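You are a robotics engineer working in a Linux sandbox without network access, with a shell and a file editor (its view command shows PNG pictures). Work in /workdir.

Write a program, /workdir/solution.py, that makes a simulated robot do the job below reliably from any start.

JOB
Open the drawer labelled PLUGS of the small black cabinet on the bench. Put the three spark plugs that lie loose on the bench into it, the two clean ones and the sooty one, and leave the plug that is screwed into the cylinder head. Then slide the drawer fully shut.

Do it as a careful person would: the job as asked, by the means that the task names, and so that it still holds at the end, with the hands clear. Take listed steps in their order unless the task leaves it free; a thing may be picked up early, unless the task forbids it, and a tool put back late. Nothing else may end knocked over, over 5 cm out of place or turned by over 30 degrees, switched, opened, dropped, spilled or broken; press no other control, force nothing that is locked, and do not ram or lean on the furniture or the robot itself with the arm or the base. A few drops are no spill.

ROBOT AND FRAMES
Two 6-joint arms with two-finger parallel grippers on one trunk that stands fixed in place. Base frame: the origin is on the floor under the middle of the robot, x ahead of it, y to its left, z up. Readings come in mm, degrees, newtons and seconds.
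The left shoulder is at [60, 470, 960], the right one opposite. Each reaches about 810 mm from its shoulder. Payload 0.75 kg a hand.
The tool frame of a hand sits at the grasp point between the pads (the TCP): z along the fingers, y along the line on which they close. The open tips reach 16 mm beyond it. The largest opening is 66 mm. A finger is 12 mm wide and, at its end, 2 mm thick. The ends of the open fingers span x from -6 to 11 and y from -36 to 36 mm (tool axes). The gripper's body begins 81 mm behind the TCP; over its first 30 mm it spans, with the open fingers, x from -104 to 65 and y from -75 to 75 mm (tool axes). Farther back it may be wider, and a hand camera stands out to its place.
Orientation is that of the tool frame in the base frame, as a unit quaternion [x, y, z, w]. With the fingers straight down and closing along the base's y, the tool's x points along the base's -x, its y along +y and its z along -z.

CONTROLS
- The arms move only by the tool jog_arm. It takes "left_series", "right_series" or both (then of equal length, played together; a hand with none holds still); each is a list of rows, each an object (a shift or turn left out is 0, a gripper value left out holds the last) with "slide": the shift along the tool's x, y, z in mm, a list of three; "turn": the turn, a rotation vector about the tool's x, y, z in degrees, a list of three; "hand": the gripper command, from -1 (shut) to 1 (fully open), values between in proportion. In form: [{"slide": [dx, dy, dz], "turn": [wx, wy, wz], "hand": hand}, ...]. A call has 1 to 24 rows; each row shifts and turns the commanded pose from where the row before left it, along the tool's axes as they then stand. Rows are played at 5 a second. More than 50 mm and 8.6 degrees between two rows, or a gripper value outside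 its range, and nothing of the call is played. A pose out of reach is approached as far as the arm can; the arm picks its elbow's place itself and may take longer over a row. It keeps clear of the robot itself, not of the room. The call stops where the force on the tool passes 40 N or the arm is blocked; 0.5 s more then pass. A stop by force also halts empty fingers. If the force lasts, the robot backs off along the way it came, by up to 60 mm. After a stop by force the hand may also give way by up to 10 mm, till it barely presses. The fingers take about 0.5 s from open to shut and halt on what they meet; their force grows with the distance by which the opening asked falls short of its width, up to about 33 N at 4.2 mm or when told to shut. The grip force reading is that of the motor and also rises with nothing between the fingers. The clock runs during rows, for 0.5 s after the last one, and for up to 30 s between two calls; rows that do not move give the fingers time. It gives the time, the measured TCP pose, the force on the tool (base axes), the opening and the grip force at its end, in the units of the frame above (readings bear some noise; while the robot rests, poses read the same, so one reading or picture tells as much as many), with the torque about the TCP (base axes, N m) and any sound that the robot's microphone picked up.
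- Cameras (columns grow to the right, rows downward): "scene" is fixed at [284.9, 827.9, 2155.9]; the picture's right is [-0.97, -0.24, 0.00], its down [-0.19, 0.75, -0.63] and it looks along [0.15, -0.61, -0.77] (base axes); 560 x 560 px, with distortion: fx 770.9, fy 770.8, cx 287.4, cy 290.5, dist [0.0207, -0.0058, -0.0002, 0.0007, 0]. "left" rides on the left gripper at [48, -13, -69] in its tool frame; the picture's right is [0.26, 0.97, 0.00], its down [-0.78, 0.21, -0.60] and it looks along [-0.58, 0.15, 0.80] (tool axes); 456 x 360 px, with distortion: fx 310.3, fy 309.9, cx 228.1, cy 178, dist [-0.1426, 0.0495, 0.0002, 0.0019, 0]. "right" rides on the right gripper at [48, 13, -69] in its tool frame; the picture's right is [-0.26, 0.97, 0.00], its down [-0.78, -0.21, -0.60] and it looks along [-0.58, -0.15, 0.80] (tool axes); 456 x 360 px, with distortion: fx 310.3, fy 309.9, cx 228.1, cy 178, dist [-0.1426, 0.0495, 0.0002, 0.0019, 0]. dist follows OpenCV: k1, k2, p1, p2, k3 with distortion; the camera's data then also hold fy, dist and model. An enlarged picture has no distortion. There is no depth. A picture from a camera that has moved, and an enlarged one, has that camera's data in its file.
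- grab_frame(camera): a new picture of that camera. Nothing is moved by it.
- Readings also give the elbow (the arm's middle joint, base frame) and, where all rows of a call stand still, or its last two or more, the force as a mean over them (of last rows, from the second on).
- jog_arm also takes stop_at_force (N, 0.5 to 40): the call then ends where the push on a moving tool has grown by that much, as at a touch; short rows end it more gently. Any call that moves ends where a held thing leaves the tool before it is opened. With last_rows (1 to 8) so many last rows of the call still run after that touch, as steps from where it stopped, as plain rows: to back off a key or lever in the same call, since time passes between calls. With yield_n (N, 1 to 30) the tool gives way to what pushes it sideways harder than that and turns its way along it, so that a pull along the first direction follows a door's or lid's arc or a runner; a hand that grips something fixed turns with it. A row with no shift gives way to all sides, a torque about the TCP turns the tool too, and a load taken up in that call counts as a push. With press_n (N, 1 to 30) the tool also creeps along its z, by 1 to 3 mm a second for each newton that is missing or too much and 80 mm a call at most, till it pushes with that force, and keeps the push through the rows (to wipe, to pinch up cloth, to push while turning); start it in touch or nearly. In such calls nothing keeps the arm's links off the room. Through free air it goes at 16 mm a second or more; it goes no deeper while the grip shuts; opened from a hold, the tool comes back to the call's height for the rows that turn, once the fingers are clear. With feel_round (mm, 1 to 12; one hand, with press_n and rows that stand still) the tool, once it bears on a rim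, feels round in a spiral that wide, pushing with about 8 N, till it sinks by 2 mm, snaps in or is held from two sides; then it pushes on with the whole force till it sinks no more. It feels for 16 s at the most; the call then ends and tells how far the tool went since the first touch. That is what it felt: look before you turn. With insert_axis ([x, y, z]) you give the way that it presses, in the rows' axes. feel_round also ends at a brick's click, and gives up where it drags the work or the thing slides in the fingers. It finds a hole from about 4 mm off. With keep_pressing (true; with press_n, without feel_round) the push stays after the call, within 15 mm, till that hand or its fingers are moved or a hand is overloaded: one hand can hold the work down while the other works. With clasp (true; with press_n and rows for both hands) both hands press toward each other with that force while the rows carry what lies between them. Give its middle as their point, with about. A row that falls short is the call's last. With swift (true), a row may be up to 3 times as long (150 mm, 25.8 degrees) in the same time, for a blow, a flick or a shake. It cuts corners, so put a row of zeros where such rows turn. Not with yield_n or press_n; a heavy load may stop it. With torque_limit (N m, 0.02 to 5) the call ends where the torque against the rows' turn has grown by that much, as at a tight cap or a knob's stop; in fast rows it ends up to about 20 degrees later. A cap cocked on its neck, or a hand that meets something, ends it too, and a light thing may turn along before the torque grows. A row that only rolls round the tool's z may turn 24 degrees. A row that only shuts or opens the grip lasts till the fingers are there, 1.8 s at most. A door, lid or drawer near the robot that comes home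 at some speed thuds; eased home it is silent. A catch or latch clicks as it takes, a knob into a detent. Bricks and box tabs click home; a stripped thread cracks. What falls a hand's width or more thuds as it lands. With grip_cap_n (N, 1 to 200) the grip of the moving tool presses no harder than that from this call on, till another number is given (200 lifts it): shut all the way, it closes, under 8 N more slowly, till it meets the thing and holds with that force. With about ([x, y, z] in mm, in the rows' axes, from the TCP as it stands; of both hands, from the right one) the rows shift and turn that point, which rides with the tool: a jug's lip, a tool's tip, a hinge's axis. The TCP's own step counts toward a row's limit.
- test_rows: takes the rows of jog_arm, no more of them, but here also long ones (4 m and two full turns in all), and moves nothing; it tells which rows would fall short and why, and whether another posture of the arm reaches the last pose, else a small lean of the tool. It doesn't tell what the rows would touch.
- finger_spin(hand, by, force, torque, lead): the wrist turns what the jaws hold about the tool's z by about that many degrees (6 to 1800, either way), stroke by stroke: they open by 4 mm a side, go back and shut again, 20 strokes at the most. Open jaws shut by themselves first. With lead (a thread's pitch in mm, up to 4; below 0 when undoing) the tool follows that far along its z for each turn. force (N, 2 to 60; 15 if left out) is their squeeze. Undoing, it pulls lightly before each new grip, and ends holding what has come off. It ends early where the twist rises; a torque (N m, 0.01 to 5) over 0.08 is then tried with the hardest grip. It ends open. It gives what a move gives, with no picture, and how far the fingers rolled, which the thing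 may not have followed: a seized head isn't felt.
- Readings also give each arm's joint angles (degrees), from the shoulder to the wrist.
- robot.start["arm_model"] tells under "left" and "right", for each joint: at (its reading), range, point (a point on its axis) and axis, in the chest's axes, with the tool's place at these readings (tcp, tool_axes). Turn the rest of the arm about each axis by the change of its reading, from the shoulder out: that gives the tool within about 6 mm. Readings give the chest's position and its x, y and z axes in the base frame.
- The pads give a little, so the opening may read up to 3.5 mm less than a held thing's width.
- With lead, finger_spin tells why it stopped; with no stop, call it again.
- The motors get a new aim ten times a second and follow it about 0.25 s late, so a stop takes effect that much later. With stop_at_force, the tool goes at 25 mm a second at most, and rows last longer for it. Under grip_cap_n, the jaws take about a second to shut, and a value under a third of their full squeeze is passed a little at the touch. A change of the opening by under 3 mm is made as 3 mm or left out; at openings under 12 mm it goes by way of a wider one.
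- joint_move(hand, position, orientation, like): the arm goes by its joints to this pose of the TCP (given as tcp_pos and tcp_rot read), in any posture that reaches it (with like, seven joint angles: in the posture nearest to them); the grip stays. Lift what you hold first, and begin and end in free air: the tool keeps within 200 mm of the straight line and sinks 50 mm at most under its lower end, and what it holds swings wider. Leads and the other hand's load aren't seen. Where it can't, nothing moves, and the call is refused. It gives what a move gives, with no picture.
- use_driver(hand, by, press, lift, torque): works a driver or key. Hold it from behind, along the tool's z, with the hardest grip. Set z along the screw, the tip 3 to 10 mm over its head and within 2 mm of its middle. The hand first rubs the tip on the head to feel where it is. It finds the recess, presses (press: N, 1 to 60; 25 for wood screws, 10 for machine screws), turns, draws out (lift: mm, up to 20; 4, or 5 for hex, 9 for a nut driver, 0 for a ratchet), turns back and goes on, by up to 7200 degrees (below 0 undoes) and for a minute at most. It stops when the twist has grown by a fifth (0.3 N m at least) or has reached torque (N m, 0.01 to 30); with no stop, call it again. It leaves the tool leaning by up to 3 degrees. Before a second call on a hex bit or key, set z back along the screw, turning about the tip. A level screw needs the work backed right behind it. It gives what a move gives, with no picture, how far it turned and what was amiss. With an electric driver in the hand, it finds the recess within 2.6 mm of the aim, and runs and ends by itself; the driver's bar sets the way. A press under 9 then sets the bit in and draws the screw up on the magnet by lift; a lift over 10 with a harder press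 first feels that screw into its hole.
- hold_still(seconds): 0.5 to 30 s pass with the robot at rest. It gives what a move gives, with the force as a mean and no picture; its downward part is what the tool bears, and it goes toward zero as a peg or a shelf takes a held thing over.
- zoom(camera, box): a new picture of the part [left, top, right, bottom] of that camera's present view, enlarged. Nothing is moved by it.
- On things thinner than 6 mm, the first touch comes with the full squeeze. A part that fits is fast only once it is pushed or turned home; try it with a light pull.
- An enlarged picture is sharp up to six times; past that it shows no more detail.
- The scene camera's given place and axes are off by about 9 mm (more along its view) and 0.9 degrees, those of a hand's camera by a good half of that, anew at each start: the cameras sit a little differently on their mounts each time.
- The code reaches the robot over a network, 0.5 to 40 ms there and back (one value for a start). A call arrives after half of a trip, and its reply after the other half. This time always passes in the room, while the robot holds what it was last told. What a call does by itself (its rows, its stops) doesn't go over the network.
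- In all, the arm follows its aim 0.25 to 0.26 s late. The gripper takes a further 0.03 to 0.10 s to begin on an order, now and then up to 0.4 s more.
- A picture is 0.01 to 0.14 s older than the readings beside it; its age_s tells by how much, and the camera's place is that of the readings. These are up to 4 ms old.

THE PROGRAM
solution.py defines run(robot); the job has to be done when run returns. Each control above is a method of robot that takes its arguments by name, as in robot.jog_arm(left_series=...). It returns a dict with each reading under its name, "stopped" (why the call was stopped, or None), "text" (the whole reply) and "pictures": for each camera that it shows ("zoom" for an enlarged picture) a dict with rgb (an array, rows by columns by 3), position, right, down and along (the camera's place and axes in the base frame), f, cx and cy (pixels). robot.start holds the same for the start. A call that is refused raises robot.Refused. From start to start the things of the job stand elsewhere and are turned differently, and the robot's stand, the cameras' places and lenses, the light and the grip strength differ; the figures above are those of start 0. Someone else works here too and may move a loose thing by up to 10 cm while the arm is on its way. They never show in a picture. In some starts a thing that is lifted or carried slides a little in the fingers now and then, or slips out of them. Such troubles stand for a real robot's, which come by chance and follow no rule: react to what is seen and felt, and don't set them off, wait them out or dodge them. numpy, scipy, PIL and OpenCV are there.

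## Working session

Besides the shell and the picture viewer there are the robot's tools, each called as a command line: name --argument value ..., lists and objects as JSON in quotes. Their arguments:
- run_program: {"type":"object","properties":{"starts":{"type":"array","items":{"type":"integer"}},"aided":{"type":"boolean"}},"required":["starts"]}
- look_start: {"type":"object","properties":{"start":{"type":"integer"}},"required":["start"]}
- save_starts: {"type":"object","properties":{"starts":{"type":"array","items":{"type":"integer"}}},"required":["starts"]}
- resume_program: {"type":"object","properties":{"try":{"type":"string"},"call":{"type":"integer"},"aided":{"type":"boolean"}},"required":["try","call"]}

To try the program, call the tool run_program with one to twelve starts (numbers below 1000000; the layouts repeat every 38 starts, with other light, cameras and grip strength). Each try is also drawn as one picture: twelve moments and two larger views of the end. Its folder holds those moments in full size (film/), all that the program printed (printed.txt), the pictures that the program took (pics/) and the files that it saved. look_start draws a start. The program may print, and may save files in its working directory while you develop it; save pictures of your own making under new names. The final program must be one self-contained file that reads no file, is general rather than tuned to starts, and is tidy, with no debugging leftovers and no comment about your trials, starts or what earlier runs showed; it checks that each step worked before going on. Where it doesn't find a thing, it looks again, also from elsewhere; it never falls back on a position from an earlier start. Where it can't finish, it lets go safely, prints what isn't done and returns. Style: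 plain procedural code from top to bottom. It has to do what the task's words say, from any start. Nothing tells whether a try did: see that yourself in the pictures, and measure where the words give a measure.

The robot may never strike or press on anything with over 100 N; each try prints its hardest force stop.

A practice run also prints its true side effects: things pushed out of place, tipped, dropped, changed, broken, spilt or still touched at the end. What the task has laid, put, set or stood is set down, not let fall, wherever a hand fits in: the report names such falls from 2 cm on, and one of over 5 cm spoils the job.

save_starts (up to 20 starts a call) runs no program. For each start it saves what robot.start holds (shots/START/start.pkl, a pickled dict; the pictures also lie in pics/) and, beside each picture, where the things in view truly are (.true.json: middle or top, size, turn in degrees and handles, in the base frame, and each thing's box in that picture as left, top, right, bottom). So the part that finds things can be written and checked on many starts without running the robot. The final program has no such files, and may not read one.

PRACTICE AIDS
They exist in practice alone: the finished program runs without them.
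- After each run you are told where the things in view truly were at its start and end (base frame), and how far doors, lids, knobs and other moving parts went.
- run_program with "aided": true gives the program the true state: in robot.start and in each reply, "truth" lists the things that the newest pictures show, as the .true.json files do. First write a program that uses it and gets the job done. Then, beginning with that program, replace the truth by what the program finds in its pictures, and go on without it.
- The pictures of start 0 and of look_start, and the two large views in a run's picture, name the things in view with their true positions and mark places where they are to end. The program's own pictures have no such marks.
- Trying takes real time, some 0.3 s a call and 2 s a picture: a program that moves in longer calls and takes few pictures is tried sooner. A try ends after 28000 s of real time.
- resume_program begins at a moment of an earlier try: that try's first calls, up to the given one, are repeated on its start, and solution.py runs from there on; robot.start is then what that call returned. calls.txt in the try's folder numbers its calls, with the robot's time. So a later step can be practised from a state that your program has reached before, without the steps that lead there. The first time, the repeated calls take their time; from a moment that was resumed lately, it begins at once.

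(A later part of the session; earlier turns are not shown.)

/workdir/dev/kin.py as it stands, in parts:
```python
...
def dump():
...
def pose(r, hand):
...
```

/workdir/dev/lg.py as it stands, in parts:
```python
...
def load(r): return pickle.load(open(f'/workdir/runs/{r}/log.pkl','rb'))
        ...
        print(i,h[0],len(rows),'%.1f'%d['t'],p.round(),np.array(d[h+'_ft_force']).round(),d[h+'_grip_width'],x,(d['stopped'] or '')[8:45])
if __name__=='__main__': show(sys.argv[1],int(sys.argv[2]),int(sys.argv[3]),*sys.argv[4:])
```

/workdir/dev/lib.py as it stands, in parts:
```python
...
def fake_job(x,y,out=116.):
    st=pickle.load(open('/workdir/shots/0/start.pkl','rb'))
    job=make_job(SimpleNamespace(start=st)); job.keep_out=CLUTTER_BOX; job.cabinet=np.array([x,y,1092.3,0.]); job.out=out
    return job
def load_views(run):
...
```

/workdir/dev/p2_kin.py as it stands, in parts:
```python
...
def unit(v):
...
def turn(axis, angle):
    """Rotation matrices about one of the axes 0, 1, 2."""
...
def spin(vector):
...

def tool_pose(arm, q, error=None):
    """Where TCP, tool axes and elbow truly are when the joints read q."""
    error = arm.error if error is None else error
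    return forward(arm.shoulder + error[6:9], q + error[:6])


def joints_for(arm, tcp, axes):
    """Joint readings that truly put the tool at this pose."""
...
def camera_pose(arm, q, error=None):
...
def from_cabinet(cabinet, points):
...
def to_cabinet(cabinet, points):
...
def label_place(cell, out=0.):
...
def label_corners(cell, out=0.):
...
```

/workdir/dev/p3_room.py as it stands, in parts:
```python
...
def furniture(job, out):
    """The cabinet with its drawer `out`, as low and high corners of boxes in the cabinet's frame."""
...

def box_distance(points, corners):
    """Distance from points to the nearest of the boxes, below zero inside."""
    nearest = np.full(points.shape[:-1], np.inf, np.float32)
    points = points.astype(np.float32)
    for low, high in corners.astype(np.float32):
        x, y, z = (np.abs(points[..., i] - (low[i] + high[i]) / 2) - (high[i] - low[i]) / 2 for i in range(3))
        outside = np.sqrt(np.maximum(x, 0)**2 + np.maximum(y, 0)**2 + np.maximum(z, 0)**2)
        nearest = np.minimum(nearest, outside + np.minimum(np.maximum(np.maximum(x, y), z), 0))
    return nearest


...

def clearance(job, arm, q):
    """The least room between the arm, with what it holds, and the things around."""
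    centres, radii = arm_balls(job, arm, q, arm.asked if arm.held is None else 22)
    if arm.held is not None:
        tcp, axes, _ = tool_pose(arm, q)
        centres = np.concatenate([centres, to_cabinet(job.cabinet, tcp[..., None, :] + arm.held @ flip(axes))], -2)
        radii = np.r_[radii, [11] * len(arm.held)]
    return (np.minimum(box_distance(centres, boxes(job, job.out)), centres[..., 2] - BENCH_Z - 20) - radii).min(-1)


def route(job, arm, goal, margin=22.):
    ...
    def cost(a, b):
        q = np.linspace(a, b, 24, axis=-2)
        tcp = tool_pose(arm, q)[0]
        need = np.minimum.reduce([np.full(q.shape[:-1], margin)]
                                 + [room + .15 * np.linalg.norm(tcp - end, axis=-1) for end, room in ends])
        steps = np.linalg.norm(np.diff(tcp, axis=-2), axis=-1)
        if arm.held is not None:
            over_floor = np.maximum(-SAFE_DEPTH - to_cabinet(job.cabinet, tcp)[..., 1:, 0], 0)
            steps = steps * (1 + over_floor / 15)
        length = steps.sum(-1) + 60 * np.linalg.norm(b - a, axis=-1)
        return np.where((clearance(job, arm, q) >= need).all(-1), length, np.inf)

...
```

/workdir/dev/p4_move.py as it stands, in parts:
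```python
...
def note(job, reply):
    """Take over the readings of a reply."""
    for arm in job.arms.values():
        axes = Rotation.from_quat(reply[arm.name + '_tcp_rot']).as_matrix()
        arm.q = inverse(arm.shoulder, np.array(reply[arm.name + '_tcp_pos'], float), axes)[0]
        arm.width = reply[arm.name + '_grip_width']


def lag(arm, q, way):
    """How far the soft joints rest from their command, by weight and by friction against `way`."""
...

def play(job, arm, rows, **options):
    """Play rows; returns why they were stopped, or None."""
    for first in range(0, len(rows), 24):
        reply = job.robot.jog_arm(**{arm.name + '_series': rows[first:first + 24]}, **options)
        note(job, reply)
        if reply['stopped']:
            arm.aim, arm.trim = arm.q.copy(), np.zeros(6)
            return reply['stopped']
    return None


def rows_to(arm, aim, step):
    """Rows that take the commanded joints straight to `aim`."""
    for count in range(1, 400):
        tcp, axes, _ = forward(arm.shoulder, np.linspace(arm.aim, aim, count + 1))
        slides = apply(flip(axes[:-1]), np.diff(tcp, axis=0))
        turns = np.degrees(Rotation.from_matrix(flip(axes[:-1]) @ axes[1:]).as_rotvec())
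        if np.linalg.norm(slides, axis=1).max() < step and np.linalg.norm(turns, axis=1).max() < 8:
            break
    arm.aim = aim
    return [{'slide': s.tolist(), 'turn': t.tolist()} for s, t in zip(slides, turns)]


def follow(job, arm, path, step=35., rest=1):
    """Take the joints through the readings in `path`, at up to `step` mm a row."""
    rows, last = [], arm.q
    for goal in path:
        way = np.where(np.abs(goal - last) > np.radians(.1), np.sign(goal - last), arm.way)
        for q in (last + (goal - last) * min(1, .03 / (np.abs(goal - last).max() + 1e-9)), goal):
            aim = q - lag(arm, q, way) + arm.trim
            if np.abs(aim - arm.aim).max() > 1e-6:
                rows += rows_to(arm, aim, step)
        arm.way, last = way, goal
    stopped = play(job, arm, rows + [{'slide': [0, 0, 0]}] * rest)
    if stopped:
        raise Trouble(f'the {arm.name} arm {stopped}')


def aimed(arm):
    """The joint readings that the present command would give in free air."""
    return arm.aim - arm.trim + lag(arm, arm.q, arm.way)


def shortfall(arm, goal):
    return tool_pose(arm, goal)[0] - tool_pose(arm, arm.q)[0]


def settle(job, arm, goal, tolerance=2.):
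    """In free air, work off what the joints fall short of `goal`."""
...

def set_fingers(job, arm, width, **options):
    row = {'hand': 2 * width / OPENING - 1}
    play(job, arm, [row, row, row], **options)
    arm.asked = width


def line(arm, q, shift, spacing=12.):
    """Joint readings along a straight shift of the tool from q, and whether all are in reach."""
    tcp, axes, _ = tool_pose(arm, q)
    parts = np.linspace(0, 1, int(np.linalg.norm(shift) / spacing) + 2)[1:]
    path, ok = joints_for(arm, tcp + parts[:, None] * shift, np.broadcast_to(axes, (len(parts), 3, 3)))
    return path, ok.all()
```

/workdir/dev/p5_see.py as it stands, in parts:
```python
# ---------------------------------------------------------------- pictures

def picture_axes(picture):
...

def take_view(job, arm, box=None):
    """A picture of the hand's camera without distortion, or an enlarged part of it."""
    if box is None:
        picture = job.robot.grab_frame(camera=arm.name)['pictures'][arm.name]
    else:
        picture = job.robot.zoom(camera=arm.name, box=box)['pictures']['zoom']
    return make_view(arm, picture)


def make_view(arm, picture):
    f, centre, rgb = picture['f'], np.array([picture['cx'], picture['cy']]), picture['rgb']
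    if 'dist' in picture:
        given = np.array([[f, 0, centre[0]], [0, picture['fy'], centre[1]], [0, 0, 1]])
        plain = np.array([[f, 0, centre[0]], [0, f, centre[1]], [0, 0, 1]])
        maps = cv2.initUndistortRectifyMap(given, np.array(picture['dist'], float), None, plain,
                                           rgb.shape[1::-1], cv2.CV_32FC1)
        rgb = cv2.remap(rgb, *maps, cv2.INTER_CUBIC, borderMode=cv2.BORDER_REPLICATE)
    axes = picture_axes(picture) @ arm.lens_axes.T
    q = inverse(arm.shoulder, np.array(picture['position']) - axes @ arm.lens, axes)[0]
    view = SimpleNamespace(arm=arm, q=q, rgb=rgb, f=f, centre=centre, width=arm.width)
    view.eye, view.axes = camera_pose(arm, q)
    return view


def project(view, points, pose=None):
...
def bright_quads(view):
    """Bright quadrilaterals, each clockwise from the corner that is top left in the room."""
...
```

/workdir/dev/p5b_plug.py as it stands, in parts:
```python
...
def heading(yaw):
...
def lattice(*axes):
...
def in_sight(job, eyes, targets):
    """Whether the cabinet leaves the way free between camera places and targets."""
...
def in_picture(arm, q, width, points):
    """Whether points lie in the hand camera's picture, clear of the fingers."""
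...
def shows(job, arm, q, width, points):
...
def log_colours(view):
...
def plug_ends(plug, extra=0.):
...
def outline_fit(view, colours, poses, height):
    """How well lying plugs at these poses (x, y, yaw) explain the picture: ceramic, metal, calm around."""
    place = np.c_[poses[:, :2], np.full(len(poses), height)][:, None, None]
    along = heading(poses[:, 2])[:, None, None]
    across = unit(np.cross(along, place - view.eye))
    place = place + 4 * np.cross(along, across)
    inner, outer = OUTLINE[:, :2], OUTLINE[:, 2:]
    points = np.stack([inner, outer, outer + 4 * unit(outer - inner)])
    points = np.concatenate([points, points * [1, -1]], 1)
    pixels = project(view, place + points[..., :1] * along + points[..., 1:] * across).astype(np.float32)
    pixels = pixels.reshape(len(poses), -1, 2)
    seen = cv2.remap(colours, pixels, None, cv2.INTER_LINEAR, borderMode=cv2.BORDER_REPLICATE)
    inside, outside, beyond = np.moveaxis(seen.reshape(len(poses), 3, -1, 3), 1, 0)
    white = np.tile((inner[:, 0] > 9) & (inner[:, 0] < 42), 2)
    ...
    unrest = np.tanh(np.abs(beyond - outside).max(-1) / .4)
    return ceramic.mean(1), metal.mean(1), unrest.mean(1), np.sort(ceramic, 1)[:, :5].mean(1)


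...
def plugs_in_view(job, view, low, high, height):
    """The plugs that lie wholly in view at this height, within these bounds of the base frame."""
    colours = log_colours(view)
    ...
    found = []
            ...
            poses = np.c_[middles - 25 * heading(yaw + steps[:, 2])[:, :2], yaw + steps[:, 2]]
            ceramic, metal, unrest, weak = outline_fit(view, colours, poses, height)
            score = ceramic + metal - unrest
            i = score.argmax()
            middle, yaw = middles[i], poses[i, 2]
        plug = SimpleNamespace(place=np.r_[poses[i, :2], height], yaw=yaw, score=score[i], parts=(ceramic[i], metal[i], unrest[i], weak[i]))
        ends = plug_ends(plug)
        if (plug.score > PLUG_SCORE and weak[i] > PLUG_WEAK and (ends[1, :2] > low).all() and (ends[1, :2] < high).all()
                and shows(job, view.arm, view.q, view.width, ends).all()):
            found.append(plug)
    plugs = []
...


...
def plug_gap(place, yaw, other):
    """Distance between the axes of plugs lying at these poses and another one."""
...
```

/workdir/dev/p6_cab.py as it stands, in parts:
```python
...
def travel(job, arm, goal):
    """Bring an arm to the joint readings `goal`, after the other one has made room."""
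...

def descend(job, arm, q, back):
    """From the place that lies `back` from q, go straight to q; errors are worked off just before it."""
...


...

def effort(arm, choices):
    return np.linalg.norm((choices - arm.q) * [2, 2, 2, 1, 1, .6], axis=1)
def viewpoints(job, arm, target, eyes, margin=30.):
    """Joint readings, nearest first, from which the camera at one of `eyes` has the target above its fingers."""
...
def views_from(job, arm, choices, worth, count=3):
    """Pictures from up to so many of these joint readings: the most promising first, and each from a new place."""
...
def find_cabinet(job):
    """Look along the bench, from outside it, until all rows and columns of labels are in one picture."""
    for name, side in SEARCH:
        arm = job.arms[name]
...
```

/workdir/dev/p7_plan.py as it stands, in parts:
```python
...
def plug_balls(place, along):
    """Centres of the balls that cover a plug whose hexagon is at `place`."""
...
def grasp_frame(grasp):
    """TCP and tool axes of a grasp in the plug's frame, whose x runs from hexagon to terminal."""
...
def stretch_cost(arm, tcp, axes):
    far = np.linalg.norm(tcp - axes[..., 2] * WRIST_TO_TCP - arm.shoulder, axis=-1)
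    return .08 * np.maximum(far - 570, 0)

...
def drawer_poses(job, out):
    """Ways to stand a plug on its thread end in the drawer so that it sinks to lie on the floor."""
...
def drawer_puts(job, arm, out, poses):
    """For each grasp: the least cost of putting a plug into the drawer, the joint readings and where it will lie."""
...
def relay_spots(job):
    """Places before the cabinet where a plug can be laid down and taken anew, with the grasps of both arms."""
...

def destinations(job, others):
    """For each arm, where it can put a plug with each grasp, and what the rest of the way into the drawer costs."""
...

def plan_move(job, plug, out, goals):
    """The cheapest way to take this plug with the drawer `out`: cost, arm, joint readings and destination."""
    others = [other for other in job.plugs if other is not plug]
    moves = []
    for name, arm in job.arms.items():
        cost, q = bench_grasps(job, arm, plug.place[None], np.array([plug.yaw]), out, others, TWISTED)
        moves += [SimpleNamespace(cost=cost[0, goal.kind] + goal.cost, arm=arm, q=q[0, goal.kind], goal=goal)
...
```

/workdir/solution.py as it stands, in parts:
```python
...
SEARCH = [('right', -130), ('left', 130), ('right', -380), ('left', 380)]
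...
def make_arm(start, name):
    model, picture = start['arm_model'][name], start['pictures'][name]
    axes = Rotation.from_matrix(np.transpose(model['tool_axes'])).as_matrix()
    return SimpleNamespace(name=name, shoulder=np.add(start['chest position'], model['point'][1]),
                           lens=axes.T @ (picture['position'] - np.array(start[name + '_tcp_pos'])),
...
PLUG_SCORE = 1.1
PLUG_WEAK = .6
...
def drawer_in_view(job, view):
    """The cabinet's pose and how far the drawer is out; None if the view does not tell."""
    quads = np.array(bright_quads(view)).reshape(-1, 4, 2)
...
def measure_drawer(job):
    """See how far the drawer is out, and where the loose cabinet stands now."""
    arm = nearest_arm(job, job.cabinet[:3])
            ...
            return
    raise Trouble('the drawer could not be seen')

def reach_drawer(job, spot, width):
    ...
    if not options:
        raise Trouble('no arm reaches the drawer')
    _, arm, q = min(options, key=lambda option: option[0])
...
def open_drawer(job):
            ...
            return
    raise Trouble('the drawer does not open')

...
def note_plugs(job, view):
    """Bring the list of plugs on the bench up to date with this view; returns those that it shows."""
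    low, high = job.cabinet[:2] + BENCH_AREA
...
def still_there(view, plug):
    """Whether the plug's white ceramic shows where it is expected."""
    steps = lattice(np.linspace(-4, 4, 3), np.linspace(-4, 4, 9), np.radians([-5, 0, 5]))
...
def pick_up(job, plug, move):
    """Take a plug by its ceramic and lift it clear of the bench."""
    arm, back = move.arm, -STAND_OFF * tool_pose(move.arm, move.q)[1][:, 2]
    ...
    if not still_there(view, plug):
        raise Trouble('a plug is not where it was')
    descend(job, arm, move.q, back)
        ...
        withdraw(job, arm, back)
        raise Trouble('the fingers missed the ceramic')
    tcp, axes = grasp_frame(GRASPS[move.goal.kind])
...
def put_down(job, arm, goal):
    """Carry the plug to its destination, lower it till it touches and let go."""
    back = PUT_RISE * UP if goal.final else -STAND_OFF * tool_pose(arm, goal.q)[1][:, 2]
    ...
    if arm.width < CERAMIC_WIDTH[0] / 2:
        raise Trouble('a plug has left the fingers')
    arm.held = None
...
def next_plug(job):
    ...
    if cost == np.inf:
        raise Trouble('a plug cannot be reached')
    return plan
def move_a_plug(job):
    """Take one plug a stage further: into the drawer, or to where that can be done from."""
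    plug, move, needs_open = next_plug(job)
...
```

```bash
cd /workdir/dev && mkdir -p old && cat > head.txt <<'E'
"""Put the loose spark plugs into the cabinet's PLUGS drawer, then shut the drawer.

The cabinet's nine labels serve as a measuring target: they give its place, the height of the
bench and the errors of both arms and hand cameras. Plugs are found with the hand cameras. A plug
that the arm at the drawer cannot take is first passed on by way of a free place on the bench.
Lengths are in mm and angles in radians; poses are in the base frame unless said otherwise.
"""
from itertools import product
from types import SimpleNamespace

import cv2
import numpy as np
from scipy.ndimage import map_coordinates
from scipy.optimize import least_squares
from scipy.spatial.transform import Rotation

DRAWER_NAME = 'PLUGS'
PLUG_COUNT = 3
HANDS = ('left', 'right')
UP = np.array([0., 0., 1.])

# The arms. Joints are counted from the shoulder, with the right arm's signs for both.
UPPER_ARM = np.array([59.55, 0., 300.])
FOREARM = 300.
WRIST_TO_TCP = 199.8
# From shoulder to wrist. Toward full stretch the joints' friction reads as a great force.
EASY_STRETCH = 565.
MAX_STRETCH = 594.
JOINT_LOW = np.radians([-168, -95, 10, -168, 15, -168])
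JOINT_HIGH = np.radians([168, 65, 170, 168, 120, 168])
LINK_TO_TOOL = np.array([[0., 0., 1.], [0., 1., 0.], [-1., 0., 0.]])
# Spread of an arm's unknown errors: joint zeros, shoulder place, camera place, camera turn.
ERROR_SPREAD = np.r_[np.radians([.7, .4, .4, 3, 1, 3]), [2.] * 3, [4.] * 3, np.radians([.5] * 3)]

# A hand, in tool axes, covered by balls (x, y, z, radius); a finger's y counts from its pad.
FINGER_BALLS = [(-.5, 1, 14.5, 2), (6, 1, 14.5, 2), (-2, 2, 8, 3.5), (7, 2, 8, 3.5), (-4, 4, 0, 5), (8, 4, 0, 5),
                (-6, 7, -10, 7), (9, 7, -10, 7), (-9, 10, -21, 10), (10, 10, -21, 10), (-13, 14, -34, 13),
                (12, 14, -34, 13), (-17, 17, -49, 15), (13, 17, -49, 15), (0, 18, -64, 18)]
BODY_BALLS = [(0, y, -84, 22) for y in (-64, -38, -13, 13, 38, 64)] + [
    (-10, 0, -112, 32), (-50, 0, -120, 18), (-82, -8, -113, 30), (-82, 8, -113, 30), (-5, 0, -152, 40)]
CAMERA_BALLS = [(3, 0, -12, 16), (-18, 0, -16, 10)]
FINGER_COUNT = 2 * len(FINGER_BALLS)
FINGERTIP = np.array([2.5, 0, 16])
PINCH = np.array([2.5, 0, 8.5])
HALF_VIEW = np.array([.70, .55])
OPENING = 66.
PICK_WIDTH = 34.
RELEASE_WIDTH = 24.
EMPTY_WIDTH = 1.5

# The cabinet. Its frame sits on the top left label: x into the cabinet, y to the left, z up.
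LABEL_SIZE = np.array([60.4, 15.5])
PITCH = np.array([106., 64.])
GRID = list(product(range(3), range(3)))
BENCH_Z = -172.3
CABINET_BOX = ([0, -271, BENCH_Z], [174, 59, 28])
# The free part of the bench, the other things behind it, and the depth before it that is well inside its edge.
BENCH_AREA = np.array([[-148., -540.], [145., 540.]])
CLUTTER_BOX = ([140, -2000, BENCH_Z], [2000, 2000, BENCH_Z + 230])
SAFE_DEPTH = 110.
# A drawer's parts, from the middle of its label: tab, front, sides and floor.
TAB_BOX = ([-22.5, -11.5, -28.5], [0, 11.5, -22.5])
DRAWER_BOXES = [([0, -51, -35.5], [3.5, 51, 20]), ([0, -49, -33], [145, -46.5, 13]),
                ([0, 46.5, -33], [145, 49, 13]), ([0, -49, -33], [145, 49, -30.3])]
DRAWER_FLOOR = -30.3
DRAWER_TRAVEL = 116.

# A plug, along its axis from the hexagon toward the terminal, covered by balls (place, radius).
PLUG_BALLS = np.array([(-27, 3), (-19, 7.5), (-11, 7.5), (-3, 10), (3, 10), (14, 7), (25, 7), (36, 6.5), (49, 2.5)])
PLUG_HEIGHT = 9.5
CERAMIC_WIDTH = (8.5, 13.5)
# Pairs of points (along, across) just inside and just outside its outline.
OUTLINE = np.array([(s, r - 1.8, s, r + 1.8) for s, r in [
    (-23, 7.2), (-19, 7.2), (-15, 7.2), (-12, 7.2), (-6, 10), (-2, 10), (2, 10), (6, 10), (13, 6.5), (17, 6.5),
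    (21, 6.5), (25, 6.2), (29, 5.8), (33, 5.8), (37, 5.5), (46, 2.4), (49, 2.4)]]
    + [(-24.5, 4, -29, 5), (-6.5, 8.8, -11, 9.3), (6.5, 8.5, 11, 9), (39, 3, 44, 5), (40, 2.5, 45, 4.5)])
# Grasps on the ceramic (place, lean, half turn of the hand), and ways to twist them (roll, skew).
GRASPS = np.array(list(product((24, 31), np.radians(np.arange(-45, 46, 11.25)), (0, np.pi))))
SQUARE = np.radians([(0, 0), (8, 0), (-8, 0), (15, 0), (-15, 0)])
TWISTED = np.radians(list(product((0, 8, -8, 15, -15), (0, 15, -15, 30, -30, 42, -42))))
STAND_OFF = 60.
PUT_RISE = 65.
RELAY_COST = 12.


class Trouble(Exception):
    """A step did not work."""


E
cat head.txt p2_kin.py p3_room.py p4_move.py p5_see.py p5b_plug.py p6_cab.py p7_plan.py > main.py
python - <<'E'
s=open('/workdir/dev/main.py').read()
def rep(a,b,n=1):
    global s
    assert s.count(a)==n,(a,s.count(a))
    s=s.replace(a,b)
# --- room
rep('''def clearance(job, arm, q):
    """The least room between the arm, with what it holds, and the things around."""''','''def clearance(job, arm, q, floor=BENCH_Z + 20):
    """The least room between the arm, with what it holds, and the things around or the level `floor`."""''')
rep("centres[..., 2] - BENCH_Z - 20) - radii).min(-1)","centres[..., 2] - floor) - radii).min(-1)")
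rep('''            over_floor = np.maximum(-SAFE_DEPTH - to_cabinet(job.cabinet, tcp)[..., 1:, 0], 0)
            steps = steps * (1 + over_floor / 15)
''','''            below = to_cabinet(job.cabinet, tcp)[..., 1:, :] * [1, 1, 0]
            over_floor = np.maximum(-SAFE_DEPTH - below[..., 0], 0)
            steps = steps * (1 + over_floor / 15 + 2 * (box_distance(below, np.array([CABINET_BOX])) < 12))
''')
rep('''def tool_pose(arm, q, error=None):''','''def stretch(arm, tcp, axes):
    return np.linalg.norm(tcp - axes[..., 2] * WRIST_TO_TCP - arm.shoulder, axis=-1)


def tool_pose(arm, q, error=None):''')
# --- moving
rep('''    for count in range(1, 400):
        tcp, axes, _ = forward''','''    fewest = int(np.degrees(np.abs(aim - arm.aim)[:3].max()) / (.25 * step)) + 1
    for count in range(fewest, fewest + 400):
        tcp, axes, _ = forward''')
a=s.index('def follow('); b=s.index('def aimed(')
s=s[:a]+'''def rows_along(arm, path, step):
    """Rows that take the joints through the readings in `path`, with their lag allowed for."""
    rows, last = [], arm.q
    for goal in path:
        way = np.where(np.abs(goal - last) > np.radians(.1), np.sign(goal - last), arm.way)
        for q in (last + (goal - last) * min(1, .03 / (np.abs(goal - last).max() + 1e-9)), goal):
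            aim = q - lag(arm, q, way) + arm.trim
            if np.abs(aim - arm.aim).max() > 1e-6:
                rows += rows_to(arm, aim, step)
        arm.way, last = way, goal
    return rows


def follow(job, arm, path, step=35., rest=1):
    """Move along `path` at up to `step` mm a row. After a force stop near full stretch, go on more slowly."""
    for _ in range(3):
        corners = np.array([arm.q, *path])
        stopped = play(job, arm, rows_along(arm, path, step) + [{'slide': [0, 0, 0]}] * rest)
        if not stopped:
            return
        if 'force' not in stopped or stretch(arm, *tool_pose(arm, arm.q)[:2]) < EASY_STRETCH:
            break
        leg = np.linalg.norm(np.linspace(corners[:-1], corners[1:], 30) - arm.q, axis=-1).min(0).argmin()
        path, step = path[leg:], step / 2
    raise Trouble(f'the {arm.name} arm {stopped}')


'''+s[s.index('def shortfall('):]
a=s.index('def line('); b=s.index('# ---------------------------------------------------------------- pictures')
s=s[:a]+'''def line(arm, q, shift, leaning=False):
    """Joint readings along a straight shift of the TCP from q, and whether all are in reach.

    With `leaning`, the tool tips on the way as far as is needed to keep the arm from stretching further."""
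    tcp, axes, _ = tool_pose(arm, q)
    tips = np.radians(np.arange(0, 19 if leaning else 1, 3))[:, None] * unit(np.cross(axes[:, 2], tcp - arm.shoulder))
    limit = max(stretch(arm, tcp, axes), EASY_STRETCH)
    tip = tips[np.maximum(stretch(arm, tcp + shift, spin(tips) @ axes), limit).argmin()]
    parts = np.linspace(0, 1, int(np.linalg.norm(shift) / 12) + 2)[1:, None]
    path, ok = joints_for(arm, tcp + parts * shift, spin(parts * tip) @ axes)
    return path, ok.all()


'''+s[b:]
rep('''def set_fingers(job, arm, width, **options):
    row = {'hand': 2 * width / OPENING - 1}
    play(job, arm, [row, row, row], **options)
    arm.asked = width
''','''def set_fingers(job, arm, width):
    if width != arm.asked:
        arm.asked = width
        if play(job, arm, [{'hand': 2 * width / OPENING - 1}] * 3):
            play(job, arm, [{'hand': 2 * width / OPENING - 1}] * 3)
''')
rep("def play(job, arm, rows, **options):","def play(job, arm, rows):")
rep("rows[first:first + 24]}, **options)","rows[first:first + 24]})")
# --- pictures
a=s.index('def take_view('); b=s.index("    f, centre, rgb = picture['f']")
s=s[:a]+'''def take_view(job, arm):
    """A picture of the hand's camera without distortion, with the camera's true pose."""
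    picture = job.robot.grab_frame(camera=arm.name)['pictures'][arm.name]
'''+s[b:]
# --- plugs
rep('''    """How well lying plugs at these poses (x, y, yaw) explain the picture: ceramic, metal, calm around."""''',
'''    """How well lying plugs at these poses (x, y, yaw) explain the picture.

    Gives the outline's score in all, the contrast of the white ceramic, and that of its faintest part."""''')
rep("    return ceramic.mean(1), metal.mean(1), unrest.mean(1), np.sort(ceramic, 1)[:, :5].mean(1)","    return ceramic.mean(1) + metal.mean(1) - unrest.mean(1), ceramic.mean(1), np.sort(ceramic, 1)[:, :5].mean(1)")
rep('''            ceramic, metal, unrest, weak = outline_fit(view, colours, poses, height)
            score = ceramic + metal - unrest
''','''            score, _, faintest = outline_fit(view, colours, poses, height)
''')
rep(", parts=(ceramic[i], metal[i], unrest[i], weak[i]))",")")
rep('''        ends = plug_ends(plug)
        if (plug.score > PLUG_SCORE and weak[i] > PLUG_WEAK and (ends[1, :2] > low).all() and (ends[1, :2] < high).all()
                and shows(job, view.arm, view.q, view.width, ends).all()):
''','''        if (plug.score > 1.1 and faintest[i] > .6 and (plug.place[:2] > low).all() and (plug.place[:2] < high).all()
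                and in_picture(view.arm, view.q, view.width, plug_ends(plug)).all()
                and in_sight(job, view.eye, plug_ends(plug, -14)).all()):
''')
# --- getting about
a=s.index('def descend('); b=s.index('def effort(')
s=s[:a]+'''def descend(job, arm, q, way_out):
    """Come in to q from the end of its way out; errors are worked off just before it."""
    follow(job, arm, way_out[-2::-1], step=12)
    settle(job, arm, way_out[0], 1.5)
    follow(job, arm, [q], step=5, rest=2)


def approach(job, arm, q, way_out):
    travel(job, arm, way_out[-1])
    settle(job, arm, way_out[-1], 3)
    descend(job, arm, q, way_out)


def withdraw(job, arm, shift):
    follow(job, arm, line(arm, arm.q, shift)[0], step=15)


def back_off(job, arm):
    """Take a hand that is in a tight place straight to where it has the most room."""
    if clearance(job, arm, arm.q) > 15:
        return
    back, outward = -tool_pose(arm, arm.q)[1][:, 2], -heading(job.cabinet[3])
    paths = [line(arm, arm.q, STAND_OFF * unit(way), leaning=True)[0] for way in (UP, back, outward, UP + back + outward)]
    follow(job, arm, max(paths, key=lambda path: np.minimum(clearance(job, arm, path), 15).sum()), step=10)


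'''+s[b:]
rep("    for name, side in SEARCH:","    for name, side in (('right', -130), ('left', 130), ('right', -380), ('left', 380)):")
# --- planning
rep('''    far = np.linalg.norm(tcp - axes[..., 2] * WRIST_TO_TCP - arm.shoulder, axis=-1)
    return .08 * np.maximum(far - 570, 0)''','''    return .15 * np.maximum(stretch(arm, tcp, axes) - EASY_STRETCH, 0)''')
a=s.index('def destinations('); b=s.index('def plan_move(')
s=s[:a]+'''def other_plugs(job, plug):
    return [other for other in job.plugs if other is not plug]


def destinations(job, plug):
    """For each arm, where it can put this plug with each grasp, and what the whole way into the drawer costs."""
    out = job.out if is_open(job) else DRAWER_TRAVEL
    poses = drawer_poses(job, out)
    puts = {name: drawer_puts(job, arm, out, poses) for name, arm in job.arms.items()}
    places, yaws, grasps = job.spots
    crowding = sum((np.maximum(110 - plug_gap(places, yaws, other), 0) / 12)**2 for other in other_plugs(job, plug))
    there, back = (np.linalg.norm(places - end, axis=1) / 80 for end in (plug.place, job.cabinet[:3]))
    finish = {name: np.array([put.cost for put in puts[name]]) for name in HANDS}
    for _ in range(2):
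        onward = RELAY_COST + crowding + back + np.min([grasps[name][0] + finish[name] for name in HANDS], (0, 2))
        relay = {name: grasps[name][0] + (there + onward)[:, None] for name in HANDS}
        finish = {name: np.minimum(finish[name], (relay[name] - there[:, None]).min(0)) for name in HANDS}
    return {name: puts[name] + [SimpleNamespace(kind=kind, cost=relay[name][i, kind], q=grasps[name][1][i, kind],
                                                place=places[i], yaw=yaws[i], final=False)
                                for kind, i in enumerate(relay[name].argmin(0))] for name in HANDS}


'''+s[b:]
rep('''    others = [other for other in job.plugs if other is not plug]
    moves = []''','''    moves = []''')
rep("out, others, TWISTED)","out, other_plugs(job, plug), TWISTED)")
rep('''def box_distance(''','''def is_open(job):
    return job.out > DRAWER_TRAVEL - 10


def box_distance(''')
s=s.rstrip('\n')+'\n\n\n'
open('/workdir/dev/main.py','w').write(s)
E
cat >> main.py <<'E'
# ---------------------------------------------------------------- the drawer

def nearest_arm(job, point):
    return min(job.arms.values(), key=lambda arm: np.linalg.norm(arm.shoulder - point))


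def drawer_in_view(job, view):
    """The cabinet's pose and how far the drawer is out; None if the view does not tell."""
    quads = np.array(bright_quads(view)).reshape(-1, 4, 2)
    if len(quads) < 4:
        return None
    corners = np.array([label_corners(cell) for cell in GRID if cell != job.cell])
    miss = np.abs(project(view, from_cabinet(job.cabinet, corners))[:, None] - quads).max((2, 3))
    corners, pixels = corners[miss.min(1) < 28], quads[miss.argmin(1)[miss.min(1) < 28]]
    if len(corners) < 3:
        return None

    def picture_of(points, v):
        return project(view, from_cabinet(v[:4], points @ spin([*v[4:], 0]).T))

    fit = least_squares(lambda v: np.r_[(picture_of(corners, v) - pixels).ravel(), 60 * v[4:]],
                        np.r_[job.cabinet, 0, 0], loss='soft_l1', f_scale=.5, x_scale=[1, 1, 1, .004, .004, .004])
    outs = np.arange(-4, DRAWER_TRAVEL + 12, .1)
    miss = np.abs(picture_of(np.array([label_corners(job.cell, out) for out in outs]), fit.x)[:, None] - quads)
    miss = np.sqrt((miss**2).mean((2, 3))).min(1)
    if np.median(np.abs(fit.fun)) > .6 or miss.min() > 3:
        return None
    return np.r_[fit.x[:2], job.cabinet[2], fit.x[3]], outs[miss.argmin()]


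def measure_drawer(job):
    """See how far the drawer is out, and where the loose cabinet stands now."""
    arm = nearest_arm(job, job.cabinet[:3])
    set_fingers(job, arm, OPENING)
    target = from_cabinet(job.cabinet, label_place(np.add(job.cell, 1) / 2, job.out / 2))
    eyes = label_place(job.cell) + lattice((-300, -260, -220), np.arange(-200, 101, 50), (0, 50, 100))
    choices = viewpoints(job, arm, target, from_cabinet(job.cabinet, eyes))
    corners = from_cabinet(job.cabinet, [label_corners(cell, job.out * (cell == job.cell)) for cell in GRID])
    whole = shows(job, arm, choices, OPENING, corners.reshape(-1, 3)).reshape(-1, len(GRID), 4).all(-1)
    own = GRID.index(job.cell)
    slant = np.arccos(unit(corners[own].mean(0) - camera_pose(arm, choices)[0]) @ heading(job.cabinet[3]))
    worth = 9 * whole[:, own] + np.minimum(whole.sum(1), 7) - 6 * np.abs(slant - .55) - effort(arm, choices) / 2
    for view in views_from(job, arm, choices, worth, 4):
        seen = drawer_in_view(job, view)
        if seen:
            job.cabinet, job.out = seen
            return
    raise Trouble('the drawer could not be seen')


def pinch_tab(job):
    """Take the drawer's flat tab between level fingers; returns the arm and its joint readings."""
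    spot = np.mean(TAB_BOX, 0) * [0, 1, 1] - [5, 0, 0]
    tips = from_cabinet(job.cabinet, [label_place(job.cell, out) + spot for out in (job.out, -15, DRAWER_TRAVEL + 60)])
    options = []
    for arm, swing, side in product(job.arms.values(), np.radians([0, 10, -10, 20, -20, 30, -30]), (1, -1)):
        axes = turn(2, job.cabinet[3] + swing) @ np.array([[0, 0, 1], [side, 0, 0], [0, side, 0]])
        q, ok = joints_for(arm, tips - axes @ FINGERTIP, np.broadcast_to(axes, (3, 3, 3)))
        if ok.all():
            options.append((4 * abs(swing) + np.abs(q[:, 5]).max() / 3 + abs(q[1, 0]), arm, q[0]))
    if not options:
        raise Trouble('no arm reaches the drawer')
    _, arm, q = min(options, key=lambda option: option[0])
    set_fingers(job, arm, PICK_WIDTH)
    approach(job, arm, q, line(arm, q, -55 * heading(job.cabinet[3]))[0])
    settle(job, arm, q)
    set_fingers(job, arm, 0)
    return arm, q


def drag_tab(job, arm, q, goal, weight):
    """Ease the pinched drawer from q to the state `goal`.

    The cabinet is light, and the soft arm swerves under load. So the hand is steered back to a
    straight line, and it bears down by `weight` mm so that the cabinet keeps its hold on the bench."""
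    start, axes, _ = tool_pose(arm, q)
    before, length, sign = job.out, abs(goal - job.out), np.sign(goal - job.out)
    way = -sign * heading(job.cabinet[3])
    side = np.cross(UP, way)
    asked, done = -weight * UP, 0.
    follow(job, arm, [joints_for(arm, start + asked, axes)[0]], step=4)
    while length - done > 1 and asked @ way - done < 30:
        asked = asked + way * min(length - done, 15, 34 - asked @ way + done)
        follow(job, arm, [joints_for(arm, start + asked, axes)[0]], step=4)
        moved = tool_pose(arm, arm.q)[0] - start
        done = moved @ way
        job.out = max(before + sign * done, 0)
        asked = asked - .7 * (moved @ side) * side
    follow(job, arm, [joints_for(arm, start + done * way, axes)[0]], step=4)


def slide_drawer(job, opened):
    """Open the drawer or shut it, and see that it has got there."""
    for tries in range(4):
        if np.linalg.norm(job.cabinet[:2] - job.cabinet_home) > 35:
            raise Trouble('the cabinet slides with its drawer')
        arm, q = pinch_tab(job)
        if EMPTY_WIDTH < arm.width < 9:
            drag_tab(job, arm, q, DRAWER_TRAVEL + 3 if opened else -6, 6 + 4 * tries)
        set_fingers(job, arm, PICK_WIDTH)
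        withdraw(job, arm, -45 * heading(job.cabinet[3]))
        measure_drawer(job)
        if is_open(job) if opened else job.out < 1:
            return
    raise Trouble('the drawer does not ' + ('open' if opened else 'shut'))


def count_inside(job):
    """Look into the open drawer, count the plugs and note where they lie."""
    middle = from_cabinet(job.cabinet, label_place(job.cell, job.out) + [62, 0, DRAWER_FLOOR + PLUG_HEIGHT])
    arm = nearest_arm(job, middle)
    set_fingers(job, arm, OPENING)
    eyes = middle + lattice((-70, -45, -20), (-40, -20, 0, 20, 40), (150, 180, 210))
    choices = viewpoints(job, arm, middle, eyes, 25)
    floor = middle + lattice((-50, -25, 0, 25, 50, 65), (-38, 0, 38), [0])
    worth = shows(job, arm, choices, OPENING, floor).sum(1) - effort(arm, choices) / 3
    seen = []
    for view in views_from(job, arm, choices, worth, 2):
        seen = max(seen, plugs_in_view(job, view, middle[:2] - [60, 48], middle[:2] + [75, 48], middle[2]), key=len)
        if len(seen) >= job.put:
            break
    job.inside.sort(key=lambda plug: -min([np.linalg.norm(plug.place - new.place) for new in seen], default=0))
    job.inside, job.counted = seen + job.inside[:max(job.put - len(seen), 0)], len(seen)


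# ---------------------------------------------------------------- finding the plugs

def note_plugs(job, view):
    """Bring the list of plugs on the bench up to date with this view; returns those that it shows."""
    low, high = job.cabinet_home + BENCH_AREA
    seen = [plug for plug in plugs_in_view(job, view, low, high, job.cabinet[2] + BENCH_Z + PLUG_HEIGHT)
            if sum(np.linalg.norm(plug.place - place) < 12 for place in job.empty_places) < 2]
    job.plugs = seen + [plug for plug in job.plugs
                        if all(plug_gap(plug.place, plug.yaw, new) > 12 for new in seen)
                        and not shows(job, view.arm, view.q, view.width, plug_ends(plug, 12)).all()]
    return seen


def well_shown(job, arm, q, spots):
    """Whether a plug at each of these spots of the bench would be seen whole and from above."""
    around = (spots[:, None] + lattice((-36, 36), (-36, 36), [0])).reshape(-1, 3)
    framed = in_picture(arm, q, OPENING, around).reshape(*q.shape[:-1], len(spots), 4).all(-1)
    steep = unit(camera_pose(arm, q)[0][..., None, :] - spots)[..., 2] > .6
    return framed & steep & shows(job, arm, q, OPENING, spots)


def search_bench(job, wanted):
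    """Look over the bench, outward from where a plug was last missed; returns whether so many are known."""
    spots = lattice(*(np.arange(low + 12, high, 35) for low, high in BENCH_AREA.T), [BENCH_Z + PLUG_HEIGHT])
    spots = from_cabinet(job.cabinet, spots[box_distance(spots, furniture(job, 0)) > 15])
    spots = spots[np.argsort(np.linalg.norm(spots - job.missed, axis=1))]
    while len(spots) and len(job.plugs) < wanted:
        arm = nearest_arm(job, spots[0])
        set_fingers(job, arm, OPENING)
        eyes = lattice((-210, -150, -90, -30), (-110, -40, 40, 110), (170, 290)) + job.dice.uniform(-20, 20, 3)
        choices = viewpoints(job, arm, spots[0], spots[0] + eyes)
        cover = well_shown(job, arm, choices, spots[:120])
        done = np.arange(len(spots)) == 0
        for view in views_from(job, arm, choices, 100 * cover[:, 0] + cover.sum(1) - 2 * effort(arm, choices), 1):
            note_plugs(job, view)
            done[:120] |= well_shown(job, arm, view.q, spots[:120])
        spots = spots[~done]
    return len(job.plugs) >= wanted


def forget(job, plug):
    job.plugs, job.missed = other_plugs(job, plug), plug.place


def look_closely(job, arm, plug):
    """Measure a plug from above and return it anew."""
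    set_fingers(job, arm, OPENING)
    middle = plug.place + 11 * heading(plug.yaw)
    eyes = lattice((-170, -120, -70, -20), (-110, -55, 0, 55, 110), (115, 150, 190)) + job.dice.uniform(-15, 15, 3)
    choices = viewpoints(job, arm, middle, middle + eyes, 22)
    sight = camera_pose(arm, choices)[0] - middle
    framed = in_picture(arm, choices, OPENING, middle + lattice((-45, 45), (-45, 45), [0])).all(1)
    whole = shows(job, arm, choices, OPENING, plug_ends(plug, 6)).all(1)
    worth = (20 * whole + 5 * framed + 6 * unit(sight)[:, 2] - 4 * np.abs(unit(sight) @ heading(plug.yaw))
             - np.linalg.norm(sight, axis=1) / 100 - effort(arm, choices) / 3)
    for view in views_from(job, arm, choices, worth, 2):
        seen = min(note_plugs(job, view), key=lambda seen: np.linalg.norm(seen.place - plug.place), default=None)
        if seen and plug_gap(seen.place, seen.yaw, plug) < 15:
            return seen
    forget(job, plug)
    raise Trouble('a plug is not where it was')


def still_there(view, plug):
    """Whether the plug's white ceramic shows where it is expected."""
    steps = lattice(np.linspace(-4, 4, 3), np.linspace(-4, 4, 9), np.radians([-5, 0, 5]))
    poses = np.c_[plug.place[:2] + steps[:, :2] @ turn(2, plug.yaw)[:2, :2].T, plug.yaw + steps[:, 2]]
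    return outline_fit(view, log_colours(view), poses, plug.place[2])[1].max() > .7


# ---------------------------------------------------------------- moving the plugs

def behind(arm, q):
    """The shift that takes the fingers straight back off a plug."""
    return -STAND_OFF * tool_pose(arm, q)[1][:, 2]


def way_up(job, arm, q):
    """The way off the bench with a plug in hand: as steep as the cabinet allows, to stay away from the edge."""
    need = min(clearance(job, arm, q, -np.inf), 8) - 1
    for shift in (STAND_OFF * UP, (STAND_OFF * UP + behind(arm, q)) / 2):
        path, ok = line(arm, q, shift, leaning=True)
        if ok and clearance(job, arm, path, -np.inf).min() > need:
            return path
    return line(arm, q, behind(arm, q))[0]


def pick_up(job, plug, move):
    """Take a plug by its ceramic and lift it clear of the bench."""
    arm, way_out = move.arm, line(move.arm, move.q, behind(move.arm, move.q))[0]
    set_fingers(job, arm, PICK_WIDTH)
    travel(job, arm, way_out[-1])
    settle(job, arm, way_out[-1], 3)
    forget(job, plug)
    if not still_there(take_view(job, arm), plug):
        job.empty_places.append(plug.place)
        raise Trouble('a plug is not where it was')
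    descend(job, arm, move.q, way_out)
    set_fingers(job, arm, 0)
    if not CERAMIC_WIDTH[0] < arm.width < CERAMIC_WIDTH[1]:
        set_fingers(job, arm, PICK_WIDTH)
        withdraw(job, arm, behind(arm, move.q))
        raise Trouble('the fingers missed the ceramic')
    tcp, axes = grasp_frame(GRASPS[move.goal.kind])
    arm.held = (plug_balls(np.zeros(3), heading(0)) - tcp) @ axes
    arm.origin = SimpleNamespace(q=move.q, place=plug.place, yaw=plug.yaw, final=False)
    follow(job, arm, way_up(job, arm, move.q), step=15)


def put_down(job, arm, goal):
    """Carry the plug to its destination, lower it till it touches and let go."""
    approach(job, arm, goal.q, line(arm, goal.q, PUT_RISE * UP)[0] if goal.final else way_up(job, arm, goal.q))
    if arm.width < EMPTY_WIDTH:
        raise Trouble('a plug has left the fingers')
    arm.held = None
    set_fingers(job, arm, RELEASE_WIDTH if goal.final else PICK_WIDTH)
    (job.inside if goal.final else job.plugs).append(goal)
    job.put += goal.final
    withdraw(job, arm, PUT_RISE * UP if goal.final else behind(arm, goal.q))


def next_plug(job):
    """The plug to move next, its move, and whether the drawer has to be open for that.

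    Plugs that have to be passed on come before the drawer opens; after that the hardest comes first."""
    plans = []
    for plug in job.plugs:
        goals = destinations(job, plug)
        opened, shut = (plan_move(job, plug, out, goals) for out in (job.out if is_open(job) else DRAWER_TRAVEL, 0))
        if is_open(job):
            reached = opened.cost < np.inf
            plans.append((-opened.cost, plug, opened, True) if reached else (1000 + shut.cost, plug, shut, False))
        elif opened.goal.final and opened.cost <= shut.cost:
            plans.append((1000 + opened.cost, plug, opened, True))
        else:
            plans.append((shut.cost, plug, shut, False))
    rank, *plan = min(plans, key=lambda entry: entry[0])
    if rank == np.inf:
        raise Trouble('a plug cannot be reached')
    return plan


def move_a_plug(job):
    """Take one plug a stage further: into the drawer, or to where that can be done from."""
    plug, planned, opened = next_plug(job)
    if not is_open(job) if opened else job.out > 5:
        slide_drawer(job, opened)
        return
    plug = look_closely(job, planned.arm, plug)
    move = plan_move(job, plug, job.out, destinations(job, plug))
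    if move.cost > planned.cost + 15:
        return
    pick_up(job, plug, move)
    put_down(job, move.arm, move.goal)
    if move.goal.final:
        count_inside(job)


def free_hand(job, arm):
    """Lay back a plug that the hand still holds, let go of all else, and get into free air."""
    note(job, job.robot.hold_still(seconds=1))
    if arm.held is not None and arm.width < EMPTY_WIDTH:
        job.missed, arm.held = tool_pose(arm, arm.q)[0], None
    if arm.held is None and arm.asked == 0:
        set_fingers(job, arm, RELEASE_WIDTH)
    back_off(job, arm)
    if arm.held is not None:
        put_down(job, arm, arm.origin)


def attempt(job, step, *details, tries=1):
    """Do a step; if it fails, free the hands and try again. Returns whether it worked."""
    for _ in range(tries):
        try:
            step(job, *details)
            return True
        except Trouble as trouble:
            print('A step failed:', trouble)
        for arm in job.arms.values():
            for _ in range(0 if arm.parked else 4):
                try:
                    free_hand(job, arm)
                    break
                except Trouble as trouble:
                    print('Freeing a hand failed:', trouble)
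    return False


def stow_plugs(job):
    """Move plugs until all are seen in the drawer, or two sweeps over the bench show no more of them."""
    job.spots, job.cabinet_home = relay_spots(job), job.cabinet[:2]
    job.missed = from_cabinet(job.cabinet, [-70, 0, BENCH_Z])
    for _ in range(60):
        wanted = max(PLUG_COUNT - job.put, int(job.counted < PLUG_COUNT))
        if any(arm.held is not None for arm in job.arms.values()):
            raise Trouble('a plug cannot be laid down')
        if len(job.plugs) < wanted and job.sweeps < (1 if job.plugs else 2):
            attempt(job, search_bench, wanted)
            job.sweeps += len(job.plugs) < wanted
        elif not job.plugs:
            break
        elif not attempt(job, move_a_plug):
            job.sweeps = 0
    if job.counted < PLUG_COUNT and is_open(job):
        attempt(job, count_inside)


# ---------------------------------------------------------------- the job

def make_arm(start, name):
    model, picture = start['arm_model'][name], start['pictures'][name]
    axes = Rotation.from_matrix(np.transpose(model['tool_axes'])).as_matrix()
    return SimpleNamespace(name=name, shoulder=np.add(start['chest position'], model['point'][1]),
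                           lens=axes.T @ (picture['position'] - np.array(start[name + '_tcp_pos'])),
                           lens_axes=axes.T @ picture_axes(picture), error=np.zeros(15), way=np.zeros(6),
                           trim=np.zeros(6), asked=OPENING, held=None, parked=True)


def make_job(robot):
    """All that is known. Until the cabinet is found, the arms keep out of the space over the bench."""
    job = SimpleNamespace(robot=robot, arms={name: make_arm(robot.start, name) for name in HANDS},
                          sights=[], lettering={}, cell=(0, 0), out=0., plugs=[], inside=[], empty_places=[],
                          put=0, counted=0, sweeps=0, dice=np.random.default_rng(0))
    note(job, robot.start)
    for arm in job.arms.values():
        arm.home, arm.aim = arm.q.copy(), arm.q.copy()
    job.cabinet = np.array([2000., 0, job.arms['left'].shoulder[2] + 130, 0])
    job.keep_out = ([-1560, -2000, -1000], [0, 2000, 100])
    return job


def run(robot):
    job = make_job(robot)
    if (attempt(job, find_cabinet, tries=2)
            and all(attempt(job, survey_cabinet, arm, tries=2) for arm in job.arms.values())
            and attempt(job, choose_drawer)):
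        attempt(job, stow_plugs)
        if job.out > 1:
            attempt(job, slide_drawer, False, tries=2)
    for arm in job.arms.values():
        if not arm.parked:
            attempt(job, park, arm, tries=2)
    stowed = max(job.put, job.counted)
    if stowed < PLUG_COUNT:
        print(f'Not done: only {stowed} of {PLUG_COUNT} plugs are in the drawer.')
    if job.out > 1:
        print(f'Not done: the drawer is {job.out:.0f} mm out.')
E
mv p*.py x1.py old/
cat > harness.py <<'E'


# ---- development harness (not part of the final program)
import pickle as _pickle, traceback as _tb, time as _time
_run = run
_S = SimpleNamespace(job=None, views=[], robot=None)
class _Proxy:
    def __init__(self, robot):
        self._r = robot; self.start = robot.start; self.Refused = robot.Refused; self.log = [('start', {}, robot.start)]
    def __getattr__(self, name):
        def call(**kw):
            r = getattr(self._r, name)(**kw)
            self.log.append((name, kw, {k: v for k, v in r.items() if k != 'text'}))
            if r.get('stopped') and 'left the tool' not in r['stopped']: print('[stop@%d %s]' % (len(self.log) - 1, r['stopped'][8:60]))
            return r
        return call
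def _wrap(name, before=None, after=None):
    f = globals()[name]
    def g(*a, **k):
        if before: before(*a, **k)
        r = f(*a, **k)
        if after: after(r, *a, **k)
        return r
    globals()[name] = g
_print = print
def print(*a, **k):
    t = ' '.join(str(x) for x in a)
    if t.startswith('A step failed:'): t = '!%d %s' % (len(_S.robot.log), 'SLIP' if 'left the tool' in t else t[15:75])
    _print(t, **k)
def _keep(tag, job, view): _S.views.append((tag, view, job.cabinet.copy(), job.out, len(_S.robot.log)))
_wrap('make_job', after=lambda job, robot: setattr(_S, 'job', job))
_wrap('plugs_in_view', before=lambda job, view, low, high, h: _keep('drawer' if h > job.cabinet[2] - 80 else 'bench', job, view))
_wrap('still_there', before=lambda view, plug: _keep('standoff', _S.job, view))
_wrap('choose_drawer', after=lambda r, job: print(job.cabinet.round()[:3]))
_wrap('pick_up', before=lambda job, plug, m: print('%d %s' % (len(_S.robot.log), m.arm.name[0]), to_cabinet(job.cabinet, plug.place)[:2].round().astype(int), round(np.degrees(plug.yaw)) % 360, 'c%.0f' % m.cost,
      'IN' if m.goal.final else '%s' % to_cabinet(job.cabinet, m.goal.place)[:2].round().astype(int), end=' '))
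_wrap('put_down', after=lambda r, job, arm, goal: print('ok', end=' ' if goal.final else '\n'))
_wrap('count_inside', after=lambda r, job: print('seen', job.counted))
_wrap('measure_drawer', after=lambda r, job: print('out %.1f' % job.out, (job.cabinet[:2] - job.cabinet_home).round()))
def run(robot):
    np.set_printoptions(suppress=True, linewidth=170, precision=2)
    p = _S.robot = _Proxy(robot)
    try:
        _run(p)
    except Exception:
        _print(_tb.format_exc()[-1200:])
    if getattr(robot, 'offline', False): return
    _pickle.dump(p.log, open('log.pkl', 'wb'))
    job = _S.job
    if job:
        views = []
        for tag, v, cab, out, n in _S.views:
            d = dict(vars(v)); d['arm'] = v.arm.name; d['cab'] = cab; d['out'] = out; d['call'] = n - 1
            d['truth'] = [t for t in p.log[n - 1][2].get('truth', []) if t['name'].endswith('spark plug')]
            views.append((tag, d))
        _pickle.dump((views, job.cabinet, {n: vars(a) for n, a in job.arms.items()}), open('views.pkl', 'wb'))
E
cat > mk.sh <<'E'
#!/bin/bash
cd /workdir/dev; cat main.py "$@" harness.py > ../solution.py
E
python - <<'E'
s=open('/workdir/dev/lib.py').read()
a=s.index('exec('); b=s.index('\n',a)
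s=s[:a]+"exec(compile(open('/workdir/dev/main.py').read(),'/workdir/dev/main.py','exec'))"+s[b:]
s=s.replace("job.out=out\n    return job","job.out=out; job.cabinet_home=job.cabinet[:2]\n    return job")
open('/workdir/dev/lib.py','w').write(s)
E
cat > replay.py <<'E'
"""replay a logged run offline through the current code: python replay.py RUN"""
import sys,pickle,traceback
exec(compile(open('/workdir/solution.py').read(),'/workdir/solution.py','exec'))
class End(BaseException): pass
class Fake:
    offline=True
    class Refused(Exception): pass
    def __init__(s,run):
        s.all=pickle.load(open(f'/workdir/runs/{run}/log.pkl','rb')); s.start=s.all[0][2]; s.log=s.all[:1]
    def __getattr__(s,name):
        def call(**kw):
            if len(s.log)>=min(len(s.all),s.stop): raise End()
            e=s.all[len(s.log)]
            if e[0]!=name: print('diverged at',len(s.log),name,e[0]); raise End()
            s.log.append(e); return e[2]
        return call
def replay(r,stop=10**9):
    robot=Fake(r); robot.stop=stop
    try: run(robot)
    except End: pass
    return _S.job
if __name__=='__main__': replay(sys.argv[1])
E
./mk.sh; python -m pyflakes main.py 2>&1 | head; cat t13.py | head -40
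```

```text
python3.13: No module named pyflakes
from lib import *
for x,y,py in ((575,116,-200),(575,-84,250),(625,-84,250),(575,-134,250),(575,-34,250)):
    job=fake_job(x,y); job.inside=[]; job.spots=relay_spots(job)
    goals=destinations(job,[])
    p=SimpleNamespace(place=np.array([x-60.,py,929.5]),yaw=1.); job.plugs=[p]
    print('==',x,y)
    for a in HANDS: print(a,np.array([g.cost for g in goals[a][:36]]).reshape(2,9,2).min((0,2)).round(0))
    for k in range(4):
        m=plan_move(job,p,116,goals)
        print('  ',m.arm.name,'total %.1f pick %.1f'%(m.cost,m.cost-m.goal.cost),(GRASPS[m.goal.kind]*[1,57.3,57.3]).round(),m.goal.final,m.goal.place.round(),round(np.degrees(m.goal.yaw)))
        if m.goal.final: break
        p.place,p.yaw=m.goal.place,m.goal.yaw
```

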